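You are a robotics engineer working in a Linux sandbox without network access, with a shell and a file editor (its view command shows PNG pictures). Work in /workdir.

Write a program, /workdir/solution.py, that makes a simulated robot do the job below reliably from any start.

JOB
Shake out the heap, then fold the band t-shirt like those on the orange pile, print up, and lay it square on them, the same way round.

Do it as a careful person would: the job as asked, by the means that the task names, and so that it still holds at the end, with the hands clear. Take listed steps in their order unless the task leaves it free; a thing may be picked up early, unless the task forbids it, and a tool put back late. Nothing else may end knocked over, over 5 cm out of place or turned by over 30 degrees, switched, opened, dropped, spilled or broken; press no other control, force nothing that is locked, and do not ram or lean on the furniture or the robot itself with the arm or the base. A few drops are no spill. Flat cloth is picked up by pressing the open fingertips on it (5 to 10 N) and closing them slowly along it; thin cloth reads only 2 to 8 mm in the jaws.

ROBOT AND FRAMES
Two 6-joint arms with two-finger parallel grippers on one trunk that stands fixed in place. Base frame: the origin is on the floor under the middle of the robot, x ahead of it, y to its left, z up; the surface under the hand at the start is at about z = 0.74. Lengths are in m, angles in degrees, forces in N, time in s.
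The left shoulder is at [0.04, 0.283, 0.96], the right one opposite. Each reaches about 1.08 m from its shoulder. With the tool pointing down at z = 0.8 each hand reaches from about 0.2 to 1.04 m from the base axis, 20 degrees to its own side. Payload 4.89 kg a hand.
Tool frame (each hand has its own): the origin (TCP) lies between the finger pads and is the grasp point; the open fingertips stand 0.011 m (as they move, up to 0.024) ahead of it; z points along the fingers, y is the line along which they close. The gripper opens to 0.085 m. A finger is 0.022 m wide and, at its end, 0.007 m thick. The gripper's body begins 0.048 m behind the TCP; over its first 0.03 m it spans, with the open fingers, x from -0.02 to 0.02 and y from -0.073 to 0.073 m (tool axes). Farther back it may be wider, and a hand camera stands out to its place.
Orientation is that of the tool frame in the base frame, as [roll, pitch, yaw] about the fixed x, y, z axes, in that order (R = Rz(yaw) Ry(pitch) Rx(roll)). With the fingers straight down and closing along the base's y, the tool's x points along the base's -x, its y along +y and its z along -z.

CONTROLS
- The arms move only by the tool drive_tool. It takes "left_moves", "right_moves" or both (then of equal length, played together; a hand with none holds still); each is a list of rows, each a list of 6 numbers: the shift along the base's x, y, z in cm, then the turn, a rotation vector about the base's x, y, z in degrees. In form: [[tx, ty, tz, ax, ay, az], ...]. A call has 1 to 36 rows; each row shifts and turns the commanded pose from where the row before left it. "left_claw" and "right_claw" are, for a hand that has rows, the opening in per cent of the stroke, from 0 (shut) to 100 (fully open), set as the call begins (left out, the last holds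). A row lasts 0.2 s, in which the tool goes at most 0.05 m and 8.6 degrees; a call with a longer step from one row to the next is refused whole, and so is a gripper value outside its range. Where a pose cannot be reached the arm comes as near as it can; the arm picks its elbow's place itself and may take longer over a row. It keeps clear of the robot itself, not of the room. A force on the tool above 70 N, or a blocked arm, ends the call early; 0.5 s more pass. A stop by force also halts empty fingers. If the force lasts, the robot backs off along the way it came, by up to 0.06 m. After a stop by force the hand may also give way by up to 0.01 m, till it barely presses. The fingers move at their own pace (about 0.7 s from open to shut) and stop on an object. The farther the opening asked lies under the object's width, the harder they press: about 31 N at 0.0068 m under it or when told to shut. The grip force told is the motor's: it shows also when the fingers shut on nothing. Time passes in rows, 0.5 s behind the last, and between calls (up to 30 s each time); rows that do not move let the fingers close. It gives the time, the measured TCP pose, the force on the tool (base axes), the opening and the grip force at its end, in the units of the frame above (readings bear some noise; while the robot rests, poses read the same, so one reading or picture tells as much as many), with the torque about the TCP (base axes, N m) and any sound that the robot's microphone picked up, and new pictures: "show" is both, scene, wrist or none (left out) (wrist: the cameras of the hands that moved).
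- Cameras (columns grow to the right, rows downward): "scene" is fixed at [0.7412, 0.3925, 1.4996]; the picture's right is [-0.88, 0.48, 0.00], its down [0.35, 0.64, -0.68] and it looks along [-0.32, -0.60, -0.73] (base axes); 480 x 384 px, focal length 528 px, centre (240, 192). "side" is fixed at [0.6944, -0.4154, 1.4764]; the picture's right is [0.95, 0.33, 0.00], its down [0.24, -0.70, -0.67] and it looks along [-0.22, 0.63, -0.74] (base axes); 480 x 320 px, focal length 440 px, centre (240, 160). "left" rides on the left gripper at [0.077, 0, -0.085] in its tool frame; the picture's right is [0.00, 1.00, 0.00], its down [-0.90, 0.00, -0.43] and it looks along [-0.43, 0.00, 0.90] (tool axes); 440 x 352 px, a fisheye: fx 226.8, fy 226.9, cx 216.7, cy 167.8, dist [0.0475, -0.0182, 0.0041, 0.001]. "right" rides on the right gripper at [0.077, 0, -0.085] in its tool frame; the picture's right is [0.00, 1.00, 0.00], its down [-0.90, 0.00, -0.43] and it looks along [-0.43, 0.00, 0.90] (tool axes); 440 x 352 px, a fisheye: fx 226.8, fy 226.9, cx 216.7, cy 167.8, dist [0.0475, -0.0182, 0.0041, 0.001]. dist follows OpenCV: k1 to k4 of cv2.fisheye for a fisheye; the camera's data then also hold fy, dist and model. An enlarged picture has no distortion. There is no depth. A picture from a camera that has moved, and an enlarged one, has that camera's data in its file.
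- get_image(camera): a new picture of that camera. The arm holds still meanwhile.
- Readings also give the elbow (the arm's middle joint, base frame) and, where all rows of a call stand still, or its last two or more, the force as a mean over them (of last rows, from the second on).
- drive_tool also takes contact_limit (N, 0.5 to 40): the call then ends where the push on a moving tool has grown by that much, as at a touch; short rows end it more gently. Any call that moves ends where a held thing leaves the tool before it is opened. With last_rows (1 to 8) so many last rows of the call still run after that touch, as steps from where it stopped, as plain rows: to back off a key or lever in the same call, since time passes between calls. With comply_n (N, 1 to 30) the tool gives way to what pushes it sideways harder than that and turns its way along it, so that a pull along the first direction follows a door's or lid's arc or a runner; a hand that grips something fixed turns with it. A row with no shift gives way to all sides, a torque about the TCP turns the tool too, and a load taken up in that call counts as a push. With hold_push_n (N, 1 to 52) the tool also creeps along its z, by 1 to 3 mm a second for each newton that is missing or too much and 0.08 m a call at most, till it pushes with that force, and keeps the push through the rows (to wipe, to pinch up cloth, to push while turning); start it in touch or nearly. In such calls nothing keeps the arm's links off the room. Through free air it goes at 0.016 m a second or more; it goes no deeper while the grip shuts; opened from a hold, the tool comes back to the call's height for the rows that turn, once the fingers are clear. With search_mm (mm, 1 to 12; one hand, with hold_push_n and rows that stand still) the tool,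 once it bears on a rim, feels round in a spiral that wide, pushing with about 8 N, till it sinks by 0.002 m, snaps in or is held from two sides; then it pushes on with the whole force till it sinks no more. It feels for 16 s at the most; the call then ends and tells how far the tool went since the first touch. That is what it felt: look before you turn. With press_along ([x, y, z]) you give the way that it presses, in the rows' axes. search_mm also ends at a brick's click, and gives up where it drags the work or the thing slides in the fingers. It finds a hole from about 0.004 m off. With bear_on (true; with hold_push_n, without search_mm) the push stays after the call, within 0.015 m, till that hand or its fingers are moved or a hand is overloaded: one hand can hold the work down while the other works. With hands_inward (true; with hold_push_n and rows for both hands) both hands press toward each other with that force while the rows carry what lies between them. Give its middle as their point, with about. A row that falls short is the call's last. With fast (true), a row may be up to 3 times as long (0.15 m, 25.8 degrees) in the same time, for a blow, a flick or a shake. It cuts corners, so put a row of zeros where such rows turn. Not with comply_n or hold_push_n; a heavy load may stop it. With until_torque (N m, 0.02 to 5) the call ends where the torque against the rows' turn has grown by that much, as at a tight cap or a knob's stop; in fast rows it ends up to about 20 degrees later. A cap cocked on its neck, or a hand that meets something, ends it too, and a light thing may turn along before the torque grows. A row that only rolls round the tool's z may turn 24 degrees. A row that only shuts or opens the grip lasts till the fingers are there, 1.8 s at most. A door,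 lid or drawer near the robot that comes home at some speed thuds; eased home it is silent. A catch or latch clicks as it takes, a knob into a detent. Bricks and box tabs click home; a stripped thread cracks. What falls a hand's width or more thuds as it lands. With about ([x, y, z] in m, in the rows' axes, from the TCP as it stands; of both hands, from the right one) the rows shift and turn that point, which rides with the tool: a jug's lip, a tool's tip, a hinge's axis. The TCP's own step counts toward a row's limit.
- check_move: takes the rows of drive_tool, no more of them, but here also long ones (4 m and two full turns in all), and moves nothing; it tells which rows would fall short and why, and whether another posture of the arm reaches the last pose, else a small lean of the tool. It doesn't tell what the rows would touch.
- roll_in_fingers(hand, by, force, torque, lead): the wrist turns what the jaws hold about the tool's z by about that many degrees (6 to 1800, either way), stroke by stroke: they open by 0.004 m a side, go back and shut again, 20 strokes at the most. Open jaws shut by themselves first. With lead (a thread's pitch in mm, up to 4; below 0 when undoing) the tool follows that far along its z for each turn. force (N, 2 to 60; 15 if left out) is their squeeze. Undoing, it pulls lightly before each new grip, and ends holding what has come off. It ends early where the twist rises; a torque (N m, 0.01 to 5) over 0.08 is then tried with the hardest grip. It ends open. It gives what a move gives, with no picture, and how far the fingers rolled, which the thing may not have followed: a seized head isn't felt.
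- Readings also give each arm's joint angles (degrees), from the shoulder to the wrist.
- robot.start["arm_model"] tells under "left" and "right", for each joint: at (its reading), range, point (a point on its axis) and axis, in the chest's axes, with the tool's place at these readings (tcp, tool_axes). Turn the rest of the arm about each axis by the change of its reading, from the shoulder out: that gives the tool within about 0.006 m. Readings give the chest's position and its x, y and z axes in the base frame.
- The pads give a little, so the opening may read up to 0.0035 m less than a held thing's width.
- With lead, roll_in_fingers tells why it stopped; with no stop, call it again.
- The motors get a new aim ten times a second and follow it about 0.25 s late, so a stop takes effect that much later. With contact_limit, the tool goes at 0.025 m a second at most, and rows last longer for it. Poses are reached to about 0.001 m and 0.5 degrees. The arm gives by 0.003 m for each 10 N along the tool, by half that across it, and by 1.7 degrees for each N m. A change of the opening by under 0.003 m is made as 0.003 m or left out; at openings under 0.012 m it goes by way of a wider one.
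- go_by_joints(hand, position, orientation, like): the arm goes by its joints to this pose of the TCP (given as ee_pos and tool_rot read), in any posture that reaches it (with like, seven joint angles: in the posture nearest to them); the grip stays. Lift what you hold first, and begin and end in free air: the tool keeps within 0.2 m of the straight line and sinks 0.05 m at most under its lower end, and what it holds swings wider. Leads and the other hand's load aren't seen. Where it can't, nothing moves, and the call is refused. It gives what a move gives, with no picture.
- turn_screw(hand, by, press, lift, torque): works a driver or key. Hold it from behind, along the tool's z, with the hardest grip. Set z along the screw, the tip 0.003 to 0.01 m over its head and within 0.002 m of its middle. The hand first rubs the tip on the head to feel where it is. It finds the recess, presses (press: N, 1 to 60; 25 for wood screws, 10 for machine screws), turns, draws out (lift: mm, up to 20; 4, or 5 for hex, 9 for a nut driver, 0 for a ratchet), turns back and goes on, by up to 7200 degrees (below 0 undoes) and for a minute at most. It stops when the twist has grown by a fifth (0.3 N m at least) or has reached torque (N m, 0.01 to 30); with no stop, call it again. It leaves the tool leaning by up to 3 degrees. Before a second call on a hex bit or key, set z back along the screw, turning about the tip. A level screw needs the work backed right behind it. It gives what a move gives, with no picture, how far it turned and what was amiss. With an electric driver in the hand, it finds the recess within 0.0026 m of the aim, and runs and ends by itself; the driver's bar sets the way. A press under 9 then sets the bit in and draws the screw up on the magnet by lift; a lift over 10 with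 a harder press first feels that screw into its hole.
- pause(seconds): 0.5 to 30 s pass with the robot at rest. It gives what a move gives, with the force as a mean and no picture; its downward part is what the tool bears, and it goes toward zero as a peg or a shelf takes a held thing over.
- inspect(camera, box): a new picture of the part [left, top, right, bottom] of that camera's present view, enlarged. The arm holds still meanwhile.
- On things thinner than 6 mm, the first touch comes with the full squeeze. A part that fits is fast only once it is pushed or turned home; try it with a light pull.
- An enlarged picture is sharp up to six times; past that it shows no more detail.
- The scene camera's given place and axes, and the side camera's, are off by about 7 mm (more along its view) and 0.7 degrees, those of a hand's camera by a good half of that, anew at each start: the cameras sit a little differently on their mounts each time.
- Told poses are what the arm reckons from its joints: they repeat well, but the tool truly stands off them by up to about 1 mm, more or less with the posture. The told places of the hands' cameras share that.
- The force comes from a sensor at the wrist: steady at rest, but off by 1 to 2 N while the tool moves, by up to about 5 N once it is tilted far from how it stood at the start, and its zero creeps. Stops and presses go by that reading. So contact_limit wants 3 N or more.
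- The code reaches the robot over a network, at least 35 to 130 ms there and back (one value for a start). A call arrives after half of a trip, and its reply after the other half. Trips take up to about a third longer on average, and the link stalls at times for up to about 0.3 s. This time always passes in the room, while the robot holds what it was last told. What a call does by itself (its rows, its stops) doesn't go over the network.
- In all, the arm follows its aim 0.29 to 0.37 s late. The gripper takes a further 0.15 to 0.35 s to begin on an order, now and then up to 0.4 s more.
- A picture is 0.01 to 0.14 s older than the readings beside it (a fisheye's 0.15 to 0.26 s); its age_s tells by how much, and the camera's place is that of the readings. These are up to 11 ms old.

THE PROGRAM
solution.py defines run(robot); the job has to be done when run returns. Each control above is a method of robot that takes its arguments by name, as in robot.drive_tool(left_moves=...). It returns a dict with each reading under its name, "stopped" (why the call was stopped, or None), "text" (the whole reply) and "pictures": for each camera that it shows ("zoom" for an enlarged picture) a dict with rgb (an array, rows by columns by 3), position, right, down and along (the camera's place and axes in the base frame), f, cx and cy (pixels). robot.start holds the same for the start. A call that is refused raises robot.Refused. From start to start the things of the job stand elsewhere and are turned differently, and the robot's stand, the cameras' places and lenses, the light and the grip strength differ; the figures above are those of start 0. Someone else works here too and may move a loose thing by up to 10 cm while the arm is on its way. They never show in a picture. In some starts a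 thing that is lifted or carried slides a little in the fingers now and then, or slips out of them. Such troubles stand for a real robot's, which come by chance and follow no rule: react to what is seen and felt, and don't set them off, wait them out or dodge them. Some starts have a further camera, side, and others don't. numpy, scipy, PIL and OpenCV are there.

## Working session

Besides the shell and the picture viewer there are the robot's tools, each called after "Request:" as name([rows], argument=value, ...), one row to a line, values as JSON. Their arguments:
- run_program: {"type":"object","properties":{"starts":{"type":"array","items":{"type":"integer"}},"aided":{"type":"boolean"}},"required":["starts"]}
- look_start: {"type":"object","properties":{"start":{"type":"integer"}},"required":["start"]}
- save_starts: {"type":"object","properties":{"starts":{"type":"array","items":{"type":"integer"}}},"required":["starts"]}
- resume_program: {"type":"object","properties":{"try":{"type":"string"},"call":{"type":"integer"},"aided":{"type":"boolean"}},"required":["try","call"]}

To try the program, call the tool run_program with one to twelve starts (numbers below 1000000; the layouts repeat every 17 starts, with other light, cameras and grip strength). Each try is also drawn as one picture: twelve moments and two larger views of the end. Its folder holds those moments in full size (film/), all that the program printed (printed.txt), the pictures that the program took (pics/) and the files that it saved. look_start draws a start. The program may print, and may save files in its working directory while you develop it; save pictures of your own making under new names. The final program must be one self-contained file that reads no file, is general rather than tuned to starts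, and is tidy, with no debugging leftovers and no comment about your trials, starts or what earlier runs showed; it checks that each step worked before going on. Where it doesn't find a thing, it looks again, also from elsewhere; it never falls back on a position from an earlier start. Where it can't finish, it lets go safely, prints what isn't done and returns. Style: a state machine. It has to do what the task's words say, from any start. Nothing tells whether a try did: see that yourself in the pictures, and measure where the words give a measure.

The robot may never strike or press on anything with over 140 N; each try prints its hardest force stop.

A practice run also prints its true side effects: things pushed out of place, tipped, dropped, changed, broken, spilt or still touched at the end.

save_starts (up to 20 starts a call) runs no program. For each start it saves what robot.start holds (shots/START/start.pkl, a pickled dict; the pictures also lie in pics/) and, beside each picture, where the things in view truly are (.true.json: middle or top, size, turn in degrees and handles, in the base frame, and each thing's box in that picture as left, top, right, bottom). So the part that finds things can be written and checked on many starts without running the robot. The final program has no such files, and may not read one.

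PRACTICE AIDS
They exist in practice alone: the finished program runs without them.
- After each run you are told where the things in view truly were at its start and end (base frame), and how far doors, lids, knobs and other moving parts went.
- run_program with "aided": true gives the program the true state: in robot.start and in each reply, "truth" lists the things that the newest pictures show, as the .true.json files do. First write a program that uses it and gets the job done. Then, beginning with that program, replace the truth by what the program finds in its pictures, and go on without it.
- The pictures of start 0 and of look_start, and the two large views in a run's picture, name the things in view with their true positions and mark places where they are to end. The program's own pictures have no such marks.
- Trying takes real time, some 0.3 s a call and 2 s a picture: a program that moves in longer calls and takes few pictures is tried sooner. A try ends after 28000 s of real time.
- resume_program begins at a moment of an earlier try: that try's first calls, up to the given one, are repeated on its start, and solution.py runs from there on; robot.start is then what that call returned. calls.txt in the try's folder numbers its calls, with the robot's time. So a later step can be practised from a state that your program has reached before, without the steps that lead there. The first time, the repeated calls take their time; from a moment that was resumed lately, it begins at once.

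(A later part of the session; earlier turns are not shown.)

View /workdir/dev/v.png

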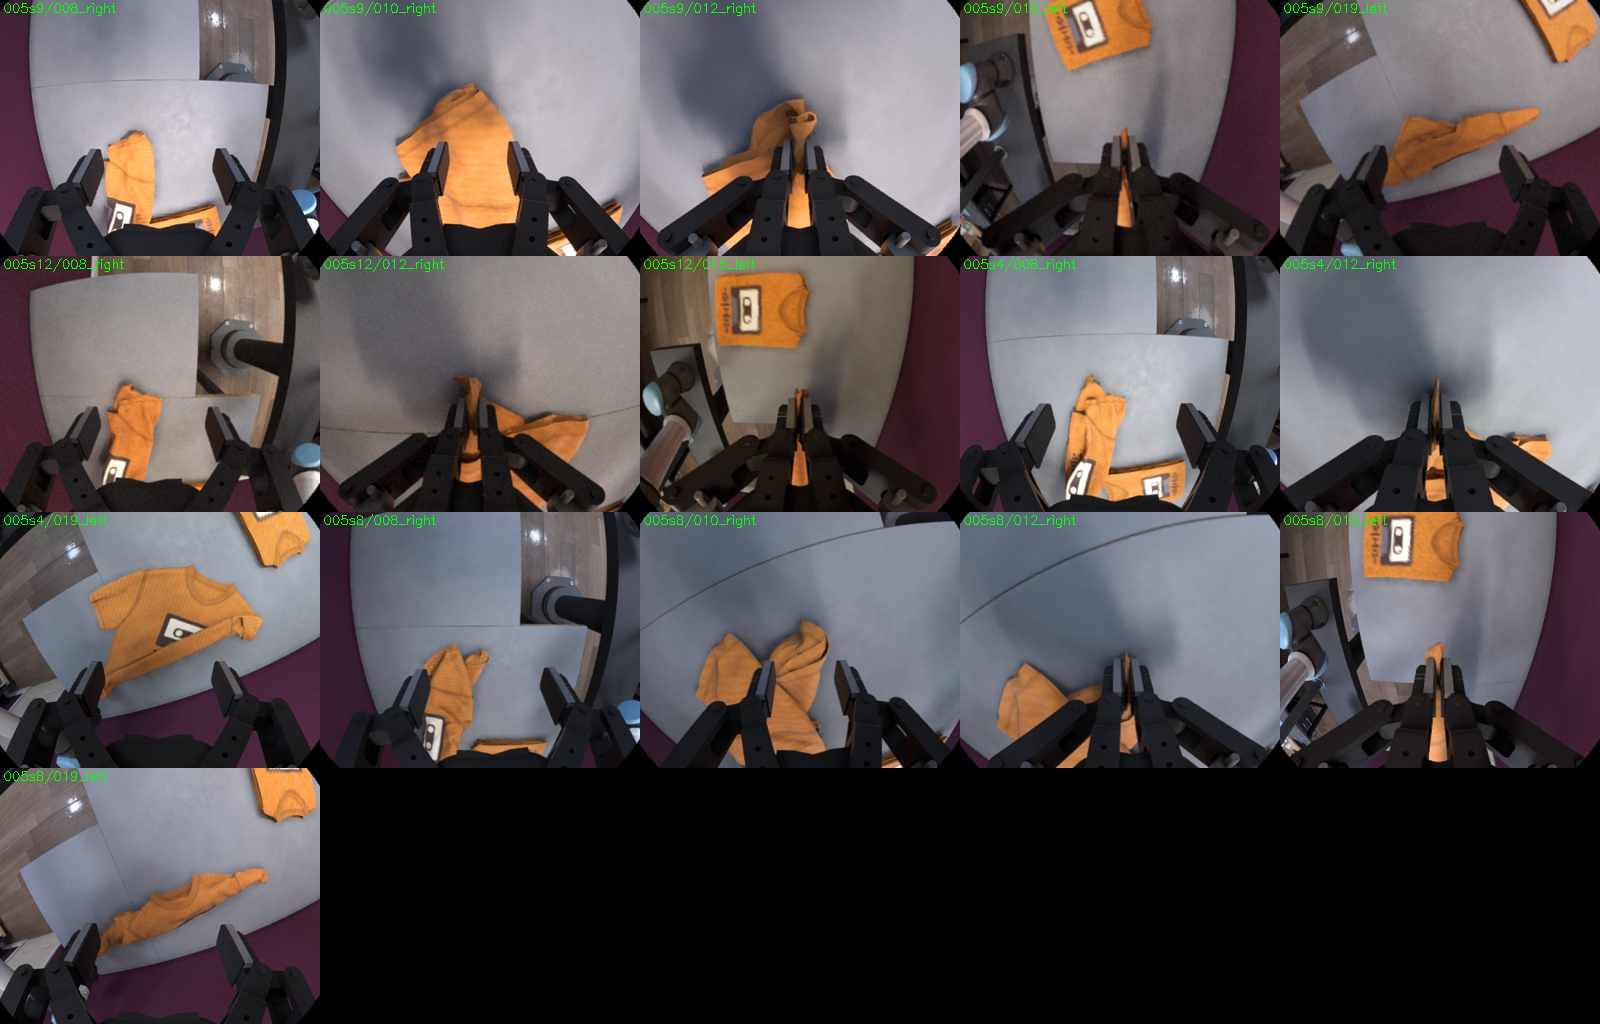

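```bash
cd /workdir; ls; ls dev runs; cat dev/lib2.py
```

```text
dev
pics
runs
shots
solution.py
start0
dev:
c1.py
clr.py
e1.py
e2.py
e3.py
e4.py
geo.py
lib0.py
lib1.py
lib2.py
log.txt
m.py
m0.png
m1.png
m2.png
m4.py
mock.py
mont.py
o.py
o2.py
sel.py
tab.py
top.png
v.png

runs:
002_start0
003_start2
003_start3
003_start4
003_start6
004_start0
004_start10
004_start12
004_start13
004_start14
004_start15
004_start2
004_start4
004_start5
004_start7
004_start8
004_start9
005_start0
005_start10
005_start12
005_start13
005_start15
005_start2
005_start3
005_start4
005_start5
005_start7
005_start8
005_start9
import time, math, pickle
import numpy as np, cv2
from scipy.spatial.transform import Rotation
HANDS=('left','right')
DOWN=np.diag([-1.,1,-1]); STILL=[0.]*6; TZ=0.74; TIP=0.0232; UP=np.array([0,0,1.])
LOG=open('log.txt','w')
def log(*a): print(*a,file=LOG,flush=True)
def rot(axis,deg): return Rotation.from_rotvec(np.asarray(axis,float)*math.radians(deg)).as_matrix()
def unit(v): v=np.asarray(v,float); return v/(np.linalg.norm(v)+1e-12)
def heading(v): return math.degrees(math.atan2(v[1],v[0]))
def toward(a): return np.array([math.cos(math.radians(a)),math.sin(math.radians(a))])
def wrap(a): return (a+180)%360-180
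def perp(v): return np.array([-v[1],v[0]])
BASE={'left':np.array([0.06,0.42,0.96]),'right':np.array([0.06,-0.42,0.96])}
SIDE={'left':1,'right':-1}
def tcp(pose,R): return pose[:3]-TIP*R[:,2]+UP*(0.011*abs(R[2,0])+0.025*abs(R[2,1]))
def stretch(h,pose,R):
    z=R[:,2]; w=tcp(pose,R)-0.242*z-BASE[h]; d=math.hypot(w[0],w[1])
    if d<0.14: return 0.
    phi=math.atan2(w[1],w[0])+SIDE[h]*math.asin(0.134/d)
    n=SIDE[h]*np.array([math.sin(phi),-math.cos(phi),0])
    return float(np.linalg.norm(w-0.134*n-0.1*SIDE[h]*unit(np.cross(n,z))))
def orient(h,pose,lean):
    R=rot([0,0,1],pose[3])@rot([0,1,0],-pose[4])@DOWN
    if lean:
        e=unit(pose[:2]-BASE[h][:2]); R=rot([e[1],-e[0],0],lean)@R
    return R
def lean_for(h,pose):
    best=(9,0)
    for lean in range(0,112,3):
        s=stretch(h,pose,orient(h,pose,lean))
        if s<0.798: return lean
        best=min(best,(s,lean))
    if best[0]>0.812: log('UNREACHABLE',h,np.round(pose,2),best)
    return best[1]
def shirt(r):
    for t in r.get('truth',[]):
        if t['name']=='band t-shirt': return t
LAY={0:(0.2172,0.44,-0.05),1:(-0.0494,0.39,-0.38),2:(0.1049,0.5,-0.145),3:(0.1436,0.555,-0.1),4:(0.1371,0.44,-0.1),5:(0.0835,0.5,-0.19),6:(0.1151,0.55,-0.145),7:(0.3316,0.45,0.05),8:(0.3356,0.5,0),9:(0.1293,0.45,-0.09),10:(0.4488,0.5,0.06),11:(0.1902,0.55,-0.05),12:(0.4494,0.5,0.1),13:(0.2977,0.45,0.06),14:(0.1028,0.5,-0.19),15:(0.2201,0.45,-0.09),16:(0.1841,0.64,-0.14)}
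def which(robot):
    y=robot.start['left_ee_pos'][1]
    return min(LAY,key=lambda k:abs(LAY[k][0]-y))
def project(c,P):
    d=P-np.asarray(c['position']); x=d@np.asarray(c['right']); y=d@np.asarray(c['down']); z=d@np.asarray(c['along'])
    if c.get('model')=='fisheye':
        r=np.hypot(x,y)+1e-9; t=np.arctan2(r,z); k=c['dist']; t2=t*t
        td=t*(1+t2*(k[0]+t2*(k[1]+t2*(k[2]+t2*k[3]))))
        return c['cx']+c['f']*td*x/r, c['cy']+c['fy']*td*y/r
    return c['cx']+c['f']*x/z, c['cy']+c['f']*y/z
RES=0.003
def outline(pic,centre,z=0.745,half=0.5):
    g=np.arange(-half,half,RES); X,Y=np.meshgrid(centre[0]+g,centre[1]+g)
    u,v=project(pic,np.dstack([X,Y,np.full_like(X,z)]))
    im=cv2.remap(np.asarray(pic['rgb']),u.astype('f'),v.astype('f'),cv2.INTER_LINEAR)
    L=np.log(cv2.GaussianBlur(im.astype('f'),(0,0),0.8)+6)
    m=np.uint8((L[...,0]-L[...,2]>0.62)&(L[...,1]-L[...,2]>0.25))
    m=cv2.morphologyEx(m,cv2.MORPH_OPEN,np.ones((3,3)))
    cs=[c for c in cv2.findContours(m,cv2.RETR_EXTERNAL,cv2.CHAIN_APPROX_NONE)[0] if cv2.contourArea(c)*RES**2>0.01]
    if not cs: return None
    c=max(cs,key=lambda c:cv2.pointPolygonTest(c,(half/RES,half/RES),True))
    return c[:,0,:]*RES-half+np.asarray(centre[:2])
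def extreme(P,d): return P[np.argmax(P@np.asarray(d,float))]
def box(P,d):
    (cx,cy),(w,h),ang=cv2.minAreaRect(np.float32(P*1000)); a=toward(ang)
    a=max([a,-a,perp(a),-perp(a)],key=lambda v:v@d)
    return np.array([cx,cy])/1000,a,np.ptp(P@a),np.ptp(P@perp(a))
class Arms:
    def __init__(s,robot):
        s.r=robot; s.last=robot.start; s.n=0; s.p={}; s.R={}; s.pose={}; s.lean={}; s.T=shirt(robot.start)
        for h in HANDS:
            s.sync(h); R=s.R[h]; z=R[:,2]; ax=np.cross(z,[0,0,-1]); a=math.degrees(math.acos(np.clip(-z[2],-1,1)))
            R0=rot(unit(ax),a)@R if a>0.01 else R
            s.pose[h]=np.r_[s.p[h]+TIP*z,heading(-R0[:,0]),0]; s.lean[h]=lean_for(h,s.pose[h])
    def sync(s,h):
        s.p[h]=np.array(s.last[h+'_ee_pos'],float); s.R[h]=Rotation.from_euler('xyz',s.last[h+'_tool_rot'],degrees=True).as_matrix()
    def note(s,r):
        s.n+=1
        if r.get('pictures') and shirt(r):
            s.T=shirt(r); return '\n      T '+str({a:b for a,b in s.T.items() if a not in ('name','box')})
        return ''
    def drive(s,tag,**kw):
        t=time.time(); c=s.last['clock']; r=s.r.drive_tool(**kw); s.last=r
        n=len(kw.get('left_moves') or kw.get('right_moves'))
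        o=f"[{s.n+1}] {tag} n{n} clk {r['clock']} (+{r['clock']-c:.1f}) real {time.time()-t:.0f}"+(f" STOP {r['stopped'][:150]}" if r['stopped'] else '')
        for h in HANDS:
            if h+'_moves' in kw: o+=f" | {h[0]} {r[h+'_ee_pos']} e{1000*np.linalg.norm(s.p[h]-r[h+'_ee_pos']):.0f} F{r[h+'_ft_force']} op {r[h+'_opening']} ff {r[h+'_finger_force']}"
        extra=[l for l in r['text'].split('\n') if not l.startswith(('clock','left_','right_','chest','stopped')) and 'joints allow' not in l]
        log(o,*extra,s.note(r))
        return r
    def move(s,tag='',speed=0.24,pre=0,post=0,press=False,**kw):
        paths={h:kw.pop(h) for h in HANDS if h in kw}
        fast=speed>0.245; step=speed*0.2; turn=24 if fast else 8.3
        rows={h:[STILL]*pre for h in paths}
        for i in range(max(len(v) for v in paths.values())):
            goal={}; lean={}; n=1
            for h,v in paths.items():
                g=s.pose[h].copy()
                if i<len(v): g[:len(v[i])]=v[i]
                goal[h]=g; lean[h]=lean_for(h,g)
                d=g-s.pose[h]
                n=max(n,math.ceil(np.linalg.norm(d[:3])/step-1e-6),math.ceil(np.linalg.norm([d[3],d[4],lean[h]-s.lean[h]])/turn))
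            for k in range(1,n+1):
                d={}
                for h in paths:
                    g=s.pose[h]+(goal[h]-s.pose[h])*k/n
                    R=orient(h,g,max(s.lean[h]+(lean[h]-s.lean[h])*k/n,lean_for(h,g))); p=tcp(g,R)
                    d[h]=np.r_[(p-s.p[h])*100,Rotation.from_matrix(R@s.R[h].T).as_rotvec(degrees=True)]
                    s.p[h]=p; s.R[h]=R
                m=max(math.ceil(max(np.linalg.norm(v[:3])/4.99,np.linalg.norm(v[3:])/8.55)/(3 if fast else 1)) for v in d.values()) or 1
                for h in paths: rows[h]+=[[round(float(x),4) for x in d[h]/m]]*m
            s.pose.update(goal); s.lean.update(lean)
        for h in paths: rows[h]+=[STILL]*post
        N=len(next(iter(rows.values())))
        if fast: kw['fast']=True
        for i in range(0,N,36):
            r=s.drive(tag,**{h+'_moves':rows[h][i:i+36] for h in paths},**{a:b for a,b in kw.items() if a!='show' or i+36>=N})
            if r['stopped']: break
        for h in paths:
            if r['stopped'] or (not press and np.linalg.norm(s.p[h]-r[h+'_ee_pos'])>0.002):
                s.sync(h); s.pose[h][:3]+=s.p[h]-tcp(s.pose[h],s.R[h])
        return r
    def pic(s,c):
        r=s.r.get_image(camera=c); log(f'[{s.n+1}] pic',c,s.note(r)); return r['pictures'][c]
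    def zoom(s,c,box):
        r=s.r.inspect(camera=c,box=box); s.note(r); log(f'[{s.n}] zoom',c); return r['pictures']['zoom']
    def pinch_pose(s,h,xy,yaw,tilt=0,z=TZ):
        az=heading(np.asarray(xy)-BASE[h][:2]); best=None
        for dy in range(0,91,10):
            off=wrap(yaw-az); sg=1 if abs(off)<90 else -1
            y=yaw-np.sign(off)*sg*min(dy,abs(off) if sg>0 else 180-abs(off))
            for t in range(0,36-abs(tilt),5):
                pose=np.r_[xy,z,y,sg*t+tilt]
                if stretch(h,pose,orient(h,pose,0))<0.797:
                    c=dy+t
                    if best is None or c<best[0]: best=(c,pose)
                    break
        if best is None: log('NO PINCH POSE',h,xy); return pose
        return best[1]
    def pinch(s,spots,claw=55,others={},z=TZ,hover=0.07,show='wrist'):
        P={h:s.pinch_pose(h,*v,z=z) for h,v in spots.items()}; log('  pinch',{h:np.round(v,3).tolist() for h,v in P.items()})
        up=np.array([0,0,1.,0,0])
        s.move('over',speed=0.55,**{h:[P[h]+hover*up] for h in P},**others,**{h+'_claw':claw for h in P},show=show)
        for h in P: s.sync(h)
        s.move('down',press=True,**{h:[P[h]+0.02*up,P[h]+0.005*up,P[h]] for h in P})
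        return s.drive('close',**{h+'_moves':[STILL] for h in P},**{h+'_claw':0 for h in P},show=show)
    def open(s,*hands,claw=55,show='none'):
        return s.drive('open',**{h+'_moves':[STILL] for h in hands},**{h+'_claw':claw for h in hands},show=show)
```

```bash
cd /workdir; cat dev/e4.py; cat dev/mock.py dev/m4.py dev/clr.py
```

```text
VAR={0:('across','two','H','across'),4:('along','two','L','across'),13:('across','hem','H','across'),9:('along','one','H','along'),
     15:('across','two','L','along'),7:('along','two','H','along'),2:('across','two','H','across'),5:('along','two','L','across'),
     8:('across','hem','H','along'),10:('along','two','H','across'),12:('across','one','L','across'),3:('along','two','H','across')}
def run(robot):
    A=Arms(robot); k=which(robot); _,X,Y=LAY[k]; var=VAR[k]; print(k,var); log(k,var)
    C=lambda j: np.array(A.T['own_corners'][j][:2])
    r=A.move('survey',speed=0.55,left=[[0.55,Y+0.5,1.28,0,-10]],right=[[0.6,Y-0.05,1.28,0,-10]],show='wrist')
    pc,pa,pl,pw=box(outline(r['pictures']['left'],[X,Y+0.6],0.775,0.35),[1,0]); log('pile',pc,heading(pa),pl,pw)
    d=unit(np.array(A.T['centre'][:2])-C(2))
    A.pinch({'left':(C(2)+0.015*d,heading(d))},others={'right':[[0.5,-0.55,1.15,60,0]]},show='none')
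    p=A.pose['left']; hx=X+0.13; hy=-0.06
    A.move('lift',speed=0.45,left=[[p[0],p[1],1.0],[hx,hy,1.55,-45]],post=1,left_claw=0)
    A.move('tail',speed=0.4,left=[[hx+0.03,hy+0.12,1.47],[X+0.28,hy+0.62,1.15,-90]],right=[[0.5,-0.5,1.15],[hx,hy+0.02,1.12,90,-10]],show='wrist')
    d=unit(A.pose['left'][:2]-C(0))
    A.pinch({'right':(C(0)+0.018*d,heading(d))})
    p=A.pose['right']; q=A.pose['left']; yc=Y+0.12; x=X+0.10
    A.move('diag',speed=0.4,left=[[q[0],q[1],1.2],[x,yc+0.36,1.28,-90,0]],right=[[p[0],p[1],0.9],[x,yc-0.36,1.28,90,0]],right_claw=0)
    A.move('stretch',left=[[x,yc+0.40]],right=[[x,yc-0.40]],contact_limit=4,show='wrist')
    yl=A.pose['left'][1]; yr=A.pose['right'][1]; log('span',yl-yr); yl-=0.005; yr+=0.005
    A.move('lay diag',speed=0.35,left=[[x-0.05,yl,1.2],[x+0.2,yl,1.0],[x+0.26,yl-0.07,0.82]],right=[[x-0.05,yr,1.2],[x+0.22,yr,0.96],[x+0.33,yr+0.05,0.78]])
    A.open('left'); p=A.pose['left']
    r=A.move('look',speed=0.55,left=[[p[0],p[1]+0.04,0.95],[X+0.15,yc+0.03,1.15,-20,-5]],show='wrist',left_claw=100)
    nk=np.array(A.T['neck'][:2]); d=unit(C(3)-nk); n=-perp(d); P=outline(r['pictures']['left'],np.array(A.T['centre']))
    m=nk+0.135*d; sel=P[(abs((P-m)@d)<0.004)&((P-m)@n>0)&((P-m)@n<0.1)]
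    off=float(np.min((sel-m)@n)) if len(sel) else 0.053; log('shoulder edge',off)
    g=m+(off-0.017)*n
    A.pinch({'left':(g,heading(d)+55)})
    # side hang
    p=A.pose['left']; q=A.pose['right']; yc=Y+0.0; x=X+0.05; zl=1.29; zr=1.37
    A.move('side',speed=0.4,left=[[p[0],p[1]+0.05,0.95],[x,yc+0.255,zl,-90,0]],right=[[q[0]-0.05,q[1]-0.0,0.97],[x,yc-0.255,zr,90,0]],left_claw=0)
    A.move('stretch',left=[[x,yc+0.32]],right=[[x,yc-0.32]],contact_limit=3.5,show='both')
    yl=A.pose['left'][1]; yr=A.pose['right'][1]; log('span',yl-yr); yl-=0.003; yr+=0.003
    sh=[(0.1,0.0),(-0.05,0.0),(0.1,0.0),(-0.05,0),(-0.24,0.0)]
    A.move('shake',speed=0.65,left=[[x+a,yl,zl+b] for a,b in sh],right=[[x+a,yr,zr+b] for a,b in sh],post=2,show='both')
    xf=X+0.38
    A.move('lay',speed=0.3,left=[[X-0.16,yl,1.25],[xf-0.04,yl,0.80],[xf,yl,0.76],[xf,yl,0.755],[xf,yl,0.75]],
           right=[[X-0.16,yr,1.33],[xf-0.04,yr,0.88],[xf+0.012,yr,0.83],[xf-0.045,yr,0.80],[xf-0.075,yr,0.757]],show='wrist')
    def look(x,y,*hands):
        A.open(*hands); p=A.pose['left']; q=A.pose['right']
        r=A.move('look',speed=0.55,left=[[p[0],p[1]+0.02,0.88],[x,y+0.42,1.25,0,0]],right=[[q[0],q[1]-0.02,0.88],[x,y,1.28,0,0]],left_claw=100,right_claw=100,show='both')
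        A.zoom('right',[70,10,370,230])
        return outline(r['pictures']['right'],np.array(A.T['centre']))
    P=look(X+0.1,Y+0.0,*HANDS)
    hN=extreme(P,[-1,-1]); hF=extreme(P,[1,-1]); sF=extreme(P,[1,0.6]); cT=extreme(P,[-1,0.1]); a=unit(sF-hF); n=perp(a)
    log('flat',hN,hF,sF,cT,heading(a))
    g={'left':cT-0.018*n-0.035*a,'right':hN-0.016*n+0.018*a}; rr={h:(g[h]-hF)@n-0.27 for h in g}; log('r',rr)
    yaw={'left':heading(-a),'right':heading(a)} if var[0]=='across' else {'left':heading(-n)-10,'right':heading(-n)+35}
    A.pinch({h:(g[h],yaw[h]) for h in g})
    drag=0.05; path={}
    for h in g:
        o=g[h]+drag*n; R=rr[h]; path[h]=[np.r_[g[h]+0.01*n,0.755],np.r_[o,0.76]]
        for th in (35,65,90,115,145,180):
            t=math.radians(th); path[h].append(np.r_[o-n*(R-0.003)*(1-math.cos(t)),0.757+0.8*R*math.sin(t)])
    A.move('fold2',speed=0.3,**path,left_claw=0,right_claw=0,show='wrist')
    P=look(X+0.12,Y+0.0,*HANDS)
    c,a,L,W=box(P,[0,1]); n=perp(a); top=np.max(P@a); log('strip',c,heading(a),L,W)
    line=top-0.345; e=1 if var[1]!='hem' else -1
    if var[1]=='one':
        mid=P[abs((P-c)@n)<0.01]; g={'left':extreme(mid,a)-0.016*a}; far='left'; near=None; shift=0.0
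        g['left']=g['left']; spots={'left':(g['left'],heading(-n))}; others={'right':[[0.45,-0.62,1.1,0,0]]}
    else:
        gN=extreme(P,e*0.6*a+n)-0.025*n-e*0.010*a; gF=extreme(P,e*0.6*a-n)+0.025*n-e*0.010*a
        if e<0: gN+=0.006*a; gF+=0.006*a
        def worst(far,sh):
            near=HANDS[1-HANDS.index(far)]
            return max(max(np.linalg.norm(q-BASE[h][:2]) for q in (p,p+a*(2*(line-p@a)+e*sh))) for h,p in ((far,gF),(near,gN)))
        _,far,shift=min((max(worst(f,sh),1.0)+0.1*sh+0.01*worst(f,sh),f,sh) for f in HANDS for sh in (0,0.03,0.06,0.09)); near=HANDS[1-HANDS.index(far)]
        log('far',far,'shift',shift,'worst',worst(far,shift))
        g={far:gF,near:gN}; spots={far:(gF,heading(-n),0),near:(gN,heading(-n),25)}; others={}
    def swap(spots):
        P={h:A.pinch_pose(h,*v) for h,v in spots.items()}
        A.move('near',speed=0.55,**{h:[np.r_[P[h][0],P[h][1]+SIDE[h]*0.13,0.95,P[h][3:]]] for h in P})
    if len(spots)==2: swap(spots)
    A.pinch(spots,others=others,z=TZ+0.001)
    path={}
    for h in g:
        R=abs(g[h]@a-line); o=g[h]+e*shift*a; ang=[heading(-n),25 if h==near else 0]
        path[h]=[np.r_[g[h],0.76]]+([np.r_[o,0.80]] if shift else [])
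        for th in (30,60,90,120,150,168,180):
            t=math.radians(th); path[h].append(np.r_[o-e*a*(R-0.006)*(1-math.cos(t)),0.765+0.8*R*math.sin(t),ang])
    A.move('fold3',speed=0.3,**path,**{h+'_claw':0 for h in g},show='wrist')
    A.open(*g)
    A.move('away',speed=0.4,**{h:[A.pose[h][:3]+np.r_[-0.02*e*a,0.02],A.pose[h][:3]+np.r_[-0.02*e*a,0.13]] for h in g})
    yc=Y-0.15*e
    r=A.move('look',speed=0.55,left=[[X+0.1,yc+0.45,1.2,0,0]],right=[[X+0.12,yc,1.2,0,0]],left_claw=100,right_claw=100,show='both')
    A.zoom('right',[120,30,320,210])
    P=outline(r['pictures']['right'],np.array(A.T['centre']),0.755)
    c,a,L,W=box(P,[0,-e]); n=perp(a); log('pack',c,heading(a),L,W)
    inset=0.018 if var[3]=='across' else 0.02
    g=c-a*(L/2-inset); ya=0 if var[3]=='across' else -90
    y0=heading(e*a)+90+ya
    A.pinch({'left':(g,y0)},z=TZ+0.003,claw=65,others={'right':[[0.45,-0.62,1.1,0,0]]})
    y0=A.pose['left'][3]; y1=heading(pa)+90+ya; end=pc-pa*(pl/2-inset); top=0.779; tl=0 if var[3]=='across' else 30
    at=lambda s,h,t=0: np.r_[end+s*pa,top+h,y1,t]
    if var[2]=='H':
        A.move('raise',speed=0.3,left=[np.r_[g,0.77],np.r_[g+0.1*a,0.92],np.r_[g+0.17*a,1.16]],left_claw=0,post=1,show='both')
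        A.move('carry',speed=0.3,left=[at(0.46,0.38)],post=2,show='both')
        A.move('lay',speed=0.24,left=[at(0.43,0.33),at(0.04,0.035,tl),at(0,0.012,tl)],show='both')
    else:
        s0=0.5; via=np.r_[end+0.58*pa-0.16*perp(pa),top+0.17,(y0+y1)/2,0]
        A.move('raise',speed=0.3,left=[np.r_[g,0.77],np.r_[g-0.05*a,0.9],via,at(0.52,0.17)],left_claw=0,post=1,show='both')
        A.move('lay',speed=0.24,left=[at(0.2,0.14),at(0.04,0.035,tl),at(0,0.012,tl)],show='both')
    A.open('left',claw=65); p=A.pose['left']
    r=A.move('look',speed=0.5,left=[np.r_[p[:2]-0.015*pa,p[2]+0.03],np.r_[p[:2]-0.015*pa,0.95],[pc[0]+0.02,pc[1],1.2,0,-5]],left_claw=100,show='both')
    A.zoom('left',[110,20,330,220])
    c,a,L,W=box(outline(r['pictures']['left'],pc,0.785),pa); print('final',np.round(c-pc,3),round(wrap(heading(a)-heading(pa))),round(L,3),round(W,3),'pile',round(pl,3),round(pw,3),'clock',r['clock'])
"""Kinematic stand-in for the robot: checks row limits, arm gaps and heights."""
import pickle, json, sys, numpy as np
from scipy.spatial.transform import Rotation
from clr import limbs,gap
class Mock:
    class Refused(Exception): pass
    def __init__(s,k):
        s.start=pickle.load(open(f'/workdir/shots/{k}/start.pkl','rb')); s.start['truth']=json.load(open(f'/workdir/shots/{k}/pics/000_right.true.json'))['things']
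        s.st=dict(s.start); s.st['text']=''
    def drive_tool(s,**kw):
        s.st=dict(s.st); n={len(kw[h+'_moves']) for h in ('left','right') if h+'_moves' in kw}; assert len(n)==1; n=n.pop(); assert 1<=n<=36
        p={h:np.array(s.st[h+'_ee_pos'],float) for h in ('left','right')}; R={h:Rotation.from_euler('xyz',s.st[h+'_tool_rot'],degrees=True) for h in p}
        f=3 if kw.get('fast') else 1; worst=(9,); low=9
        for j in range(n):
            for h in p:
                if h+'_moves' not in kw: assert h+'_claw' not in kw; continue
                r=kw[h+'_moves'][j]; assert np.linalg.norm(r[:3])<=5*f and np.linalg.norm(r[3:])<=8.6*f,r
                p[h]=p[h]+np.array(r[:3])/100*(0.5 if 'contact_limit' in kw else 1); R[h]=Rotation.from_rotvec(r[3:],degrees=True)*R[h]
                low=min(low,(p[h]+R[h].apply([0.115,0,-0.09]))[2])
            worst=min(worst,gap(*[limbs(h,p[h],R[h].as_matrix()) for h in p]))
        for h in p: s.st[h+'_ee_pos']=[round(float(x),4) for x in p[h]]; s.st[h+'_tool_rot']=list(R[h].as_euler('xyz',degrees=True))
        s.st['clock']=round(s.st['clock']+0.2*n+0.75,1); s.st['pictures']=s.start['pictures'] if kw.get('show','none')!='none' else {}
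        s.st['text']=(f'GAP {worst[0]:.3f} {worst[1:]}' if worst[0]<0.04 else '')+(f' LOW {low:.3f}' if low<0.78 else '')
        return s.st
    def get_image(s,camera): return dict(s.st,pictures={camera:s.start['pictures'][camera]},truth=[])
    def inspect(s,camera,box): return dict(s.st,pictures={'zoom':s.start['pictures']['scene']},truth=[])
    def pause(s,seconds): return s.st
import sys,numpy as np
from mock import Mock
for k in map(int,sys.argv[1:]):
    g={}; exec(open('/workdir/solution.py').read(),g); _,X,Y=g['LAY'][k]
    def poly(pts):
        pts=np.array(pts,float)+[X,Y]; return np.vstack([np.linspace(a,b,60) for a,b in zip(pts,np.roll(pts,-1,0))])
    seq=[poly([(-.17,.47),(.18,.47),(.18,.74),(-.17,.74)]),poly([(.09,0),(.09,.3),(.4,.4),(.4,-.2)]),
      poly([(.38,.29),(.315,.33),(.175,.33),(-.1,.16),(-.03,.05),(.015,.1),(.015,-.3),(.38,-.3)]),
      poly([(.33,.29),(.265,.33),(.125,.33),(.06,.29),(.06,-.3),(.33,-.3)]),
      poly([(.33,0),(.06,0),(.06,-.35),(.33,-.35)]) if g['VAR'][k][1]!='hem' else poly([(.33,0),(.06,0),(.06,.35),(.33,.35)]),poly([(-.17,.47),(.18,.47),(.18,.74),(-.17,.74)])]
    it=iter(seq); g['outline']=lambda *a: next(it)
    m=Mock(k); T=m.start['truth'][[t['name'] for t in m.start['truth']].index('band t-shirt')]
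    T['own_corners'][0]=[X+.2,Y+.05,0]; T['own_corners'][3]=[X+.116,Y,0]; T['neck']=[X+.16,Y+.35,0]
    g['run'](m); g['LOG'].close()
    for l in open('log.txt'):
        if any(w in l for w in ('GAP','LOW','UNREACH','NO PINCH','far ')): print('   ',l[:28].strip(),'...',l[-45:].strip())
from lib1 import *
def limbs(h,p,R):
    z=R[:,2]; w=p-0.242*z; b=BASE[h]; d=w-b; r=math.hypot(d[0],d[1])
    phi=math.atan2(d[1],d[0])+SIDE[h]*math.asin(min(1,0.134/r))
    n=SIDE[h]*np.array([math.sin(phi),-math.cos(phi),0]); f=np.array([math.cos(phi),math.sin(phi),0])
    a5=SIDE[h]*unit(np.cross(n,z)); w1=w-0.1*a5; q=w1-0.134*n
    s,t=(q-b)@f,(q-b)[2]; D=min(math.hypot(s,t),0.816)
    e=math.atan2(t,s)+math.acos((0.425**2+D*D-0.392**2)/(2*0.425*D)); E=b+0.425*(math.cos(e)*f+math.sin(e)*np.array([0,0,1.]))
    return [(b+0.138*n,E+0.138*n,0.06),(E,q,0.055),(q-0.04*n,w1,0.045),(w1-0.05*a5,w,0.045),(w-0.05*z,p-0.08*z,0.048),(p+R@[0.09,0,-0.11],p+R@[-0.04,0,-0.13],0.03),(p+R@[0,0.04,-0.06],p+R@[0,-0.04,-0.06],0.025),(p-0.06*z,p,0.02),(b-[0,0,0.16],b,0.075)]
def gap(A,B):
    T=np.linspace(0,1,9)[:,None]; best=(9,)
    for i,(a,b,r) in enumerate(A):
        for j,(c,d,s) in enumerate(B):
            g=np.linalg.norm((a+T*(b-a))[:,None]-(c+T*(d-c))[None],axis=2).min()-r-s
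            best=min(best,(g,i,j))
    return best
def lean2(h,pose,least):
    best=(9,0)
    for lean in range(least,100,3):
        s=stretch(h,pose[:3],orient(h,pose,lean)[:,2])
        if s<0.797: return lean,s
        best=min(best,(s,lean))
    return best[1],best[0]
if __name__=='__main__':
  for k in (0,5,6,12,13,16):
    _,X,Y=LAY[k]
    for far in HANDS:
      near=HANDS[1-HANDS.index(far)]
      for un in (0.04,):
        for least in (0,20):
          o=[]
          for v,z in ((0.30,0.77),(0.2,0.95),(0,1.05),(-0.2,0.93),(-0.30,0.79)):
            yaw={'left':-37 if far=='left' else -70,'right':50 if far=='left' else 70}
            P={far:np.r_[X+un+0.21,Y+v,z,yaw[far],0],near:np.r_[X+un,Y+v,z,yaw[near],0]}
            L={h:lean2(h,P[h],least if h==near else 0) for h in P}
            g=gap(*[limbs(h,P[h][:3],orient(h,P[h],L[h][0])) for h in HANDS])
            o.append(f"{g[0]:.2f}({g[1]}{g[2]}) l{L['left'][0]:2d}{'!' if L['left'][1]>0.81 else ' '}r{L['right'][0]:2d}{'!' if L['right'][1]>0.81 else ' '}")
          print(k,far[0],least,'|'.join(o))
```

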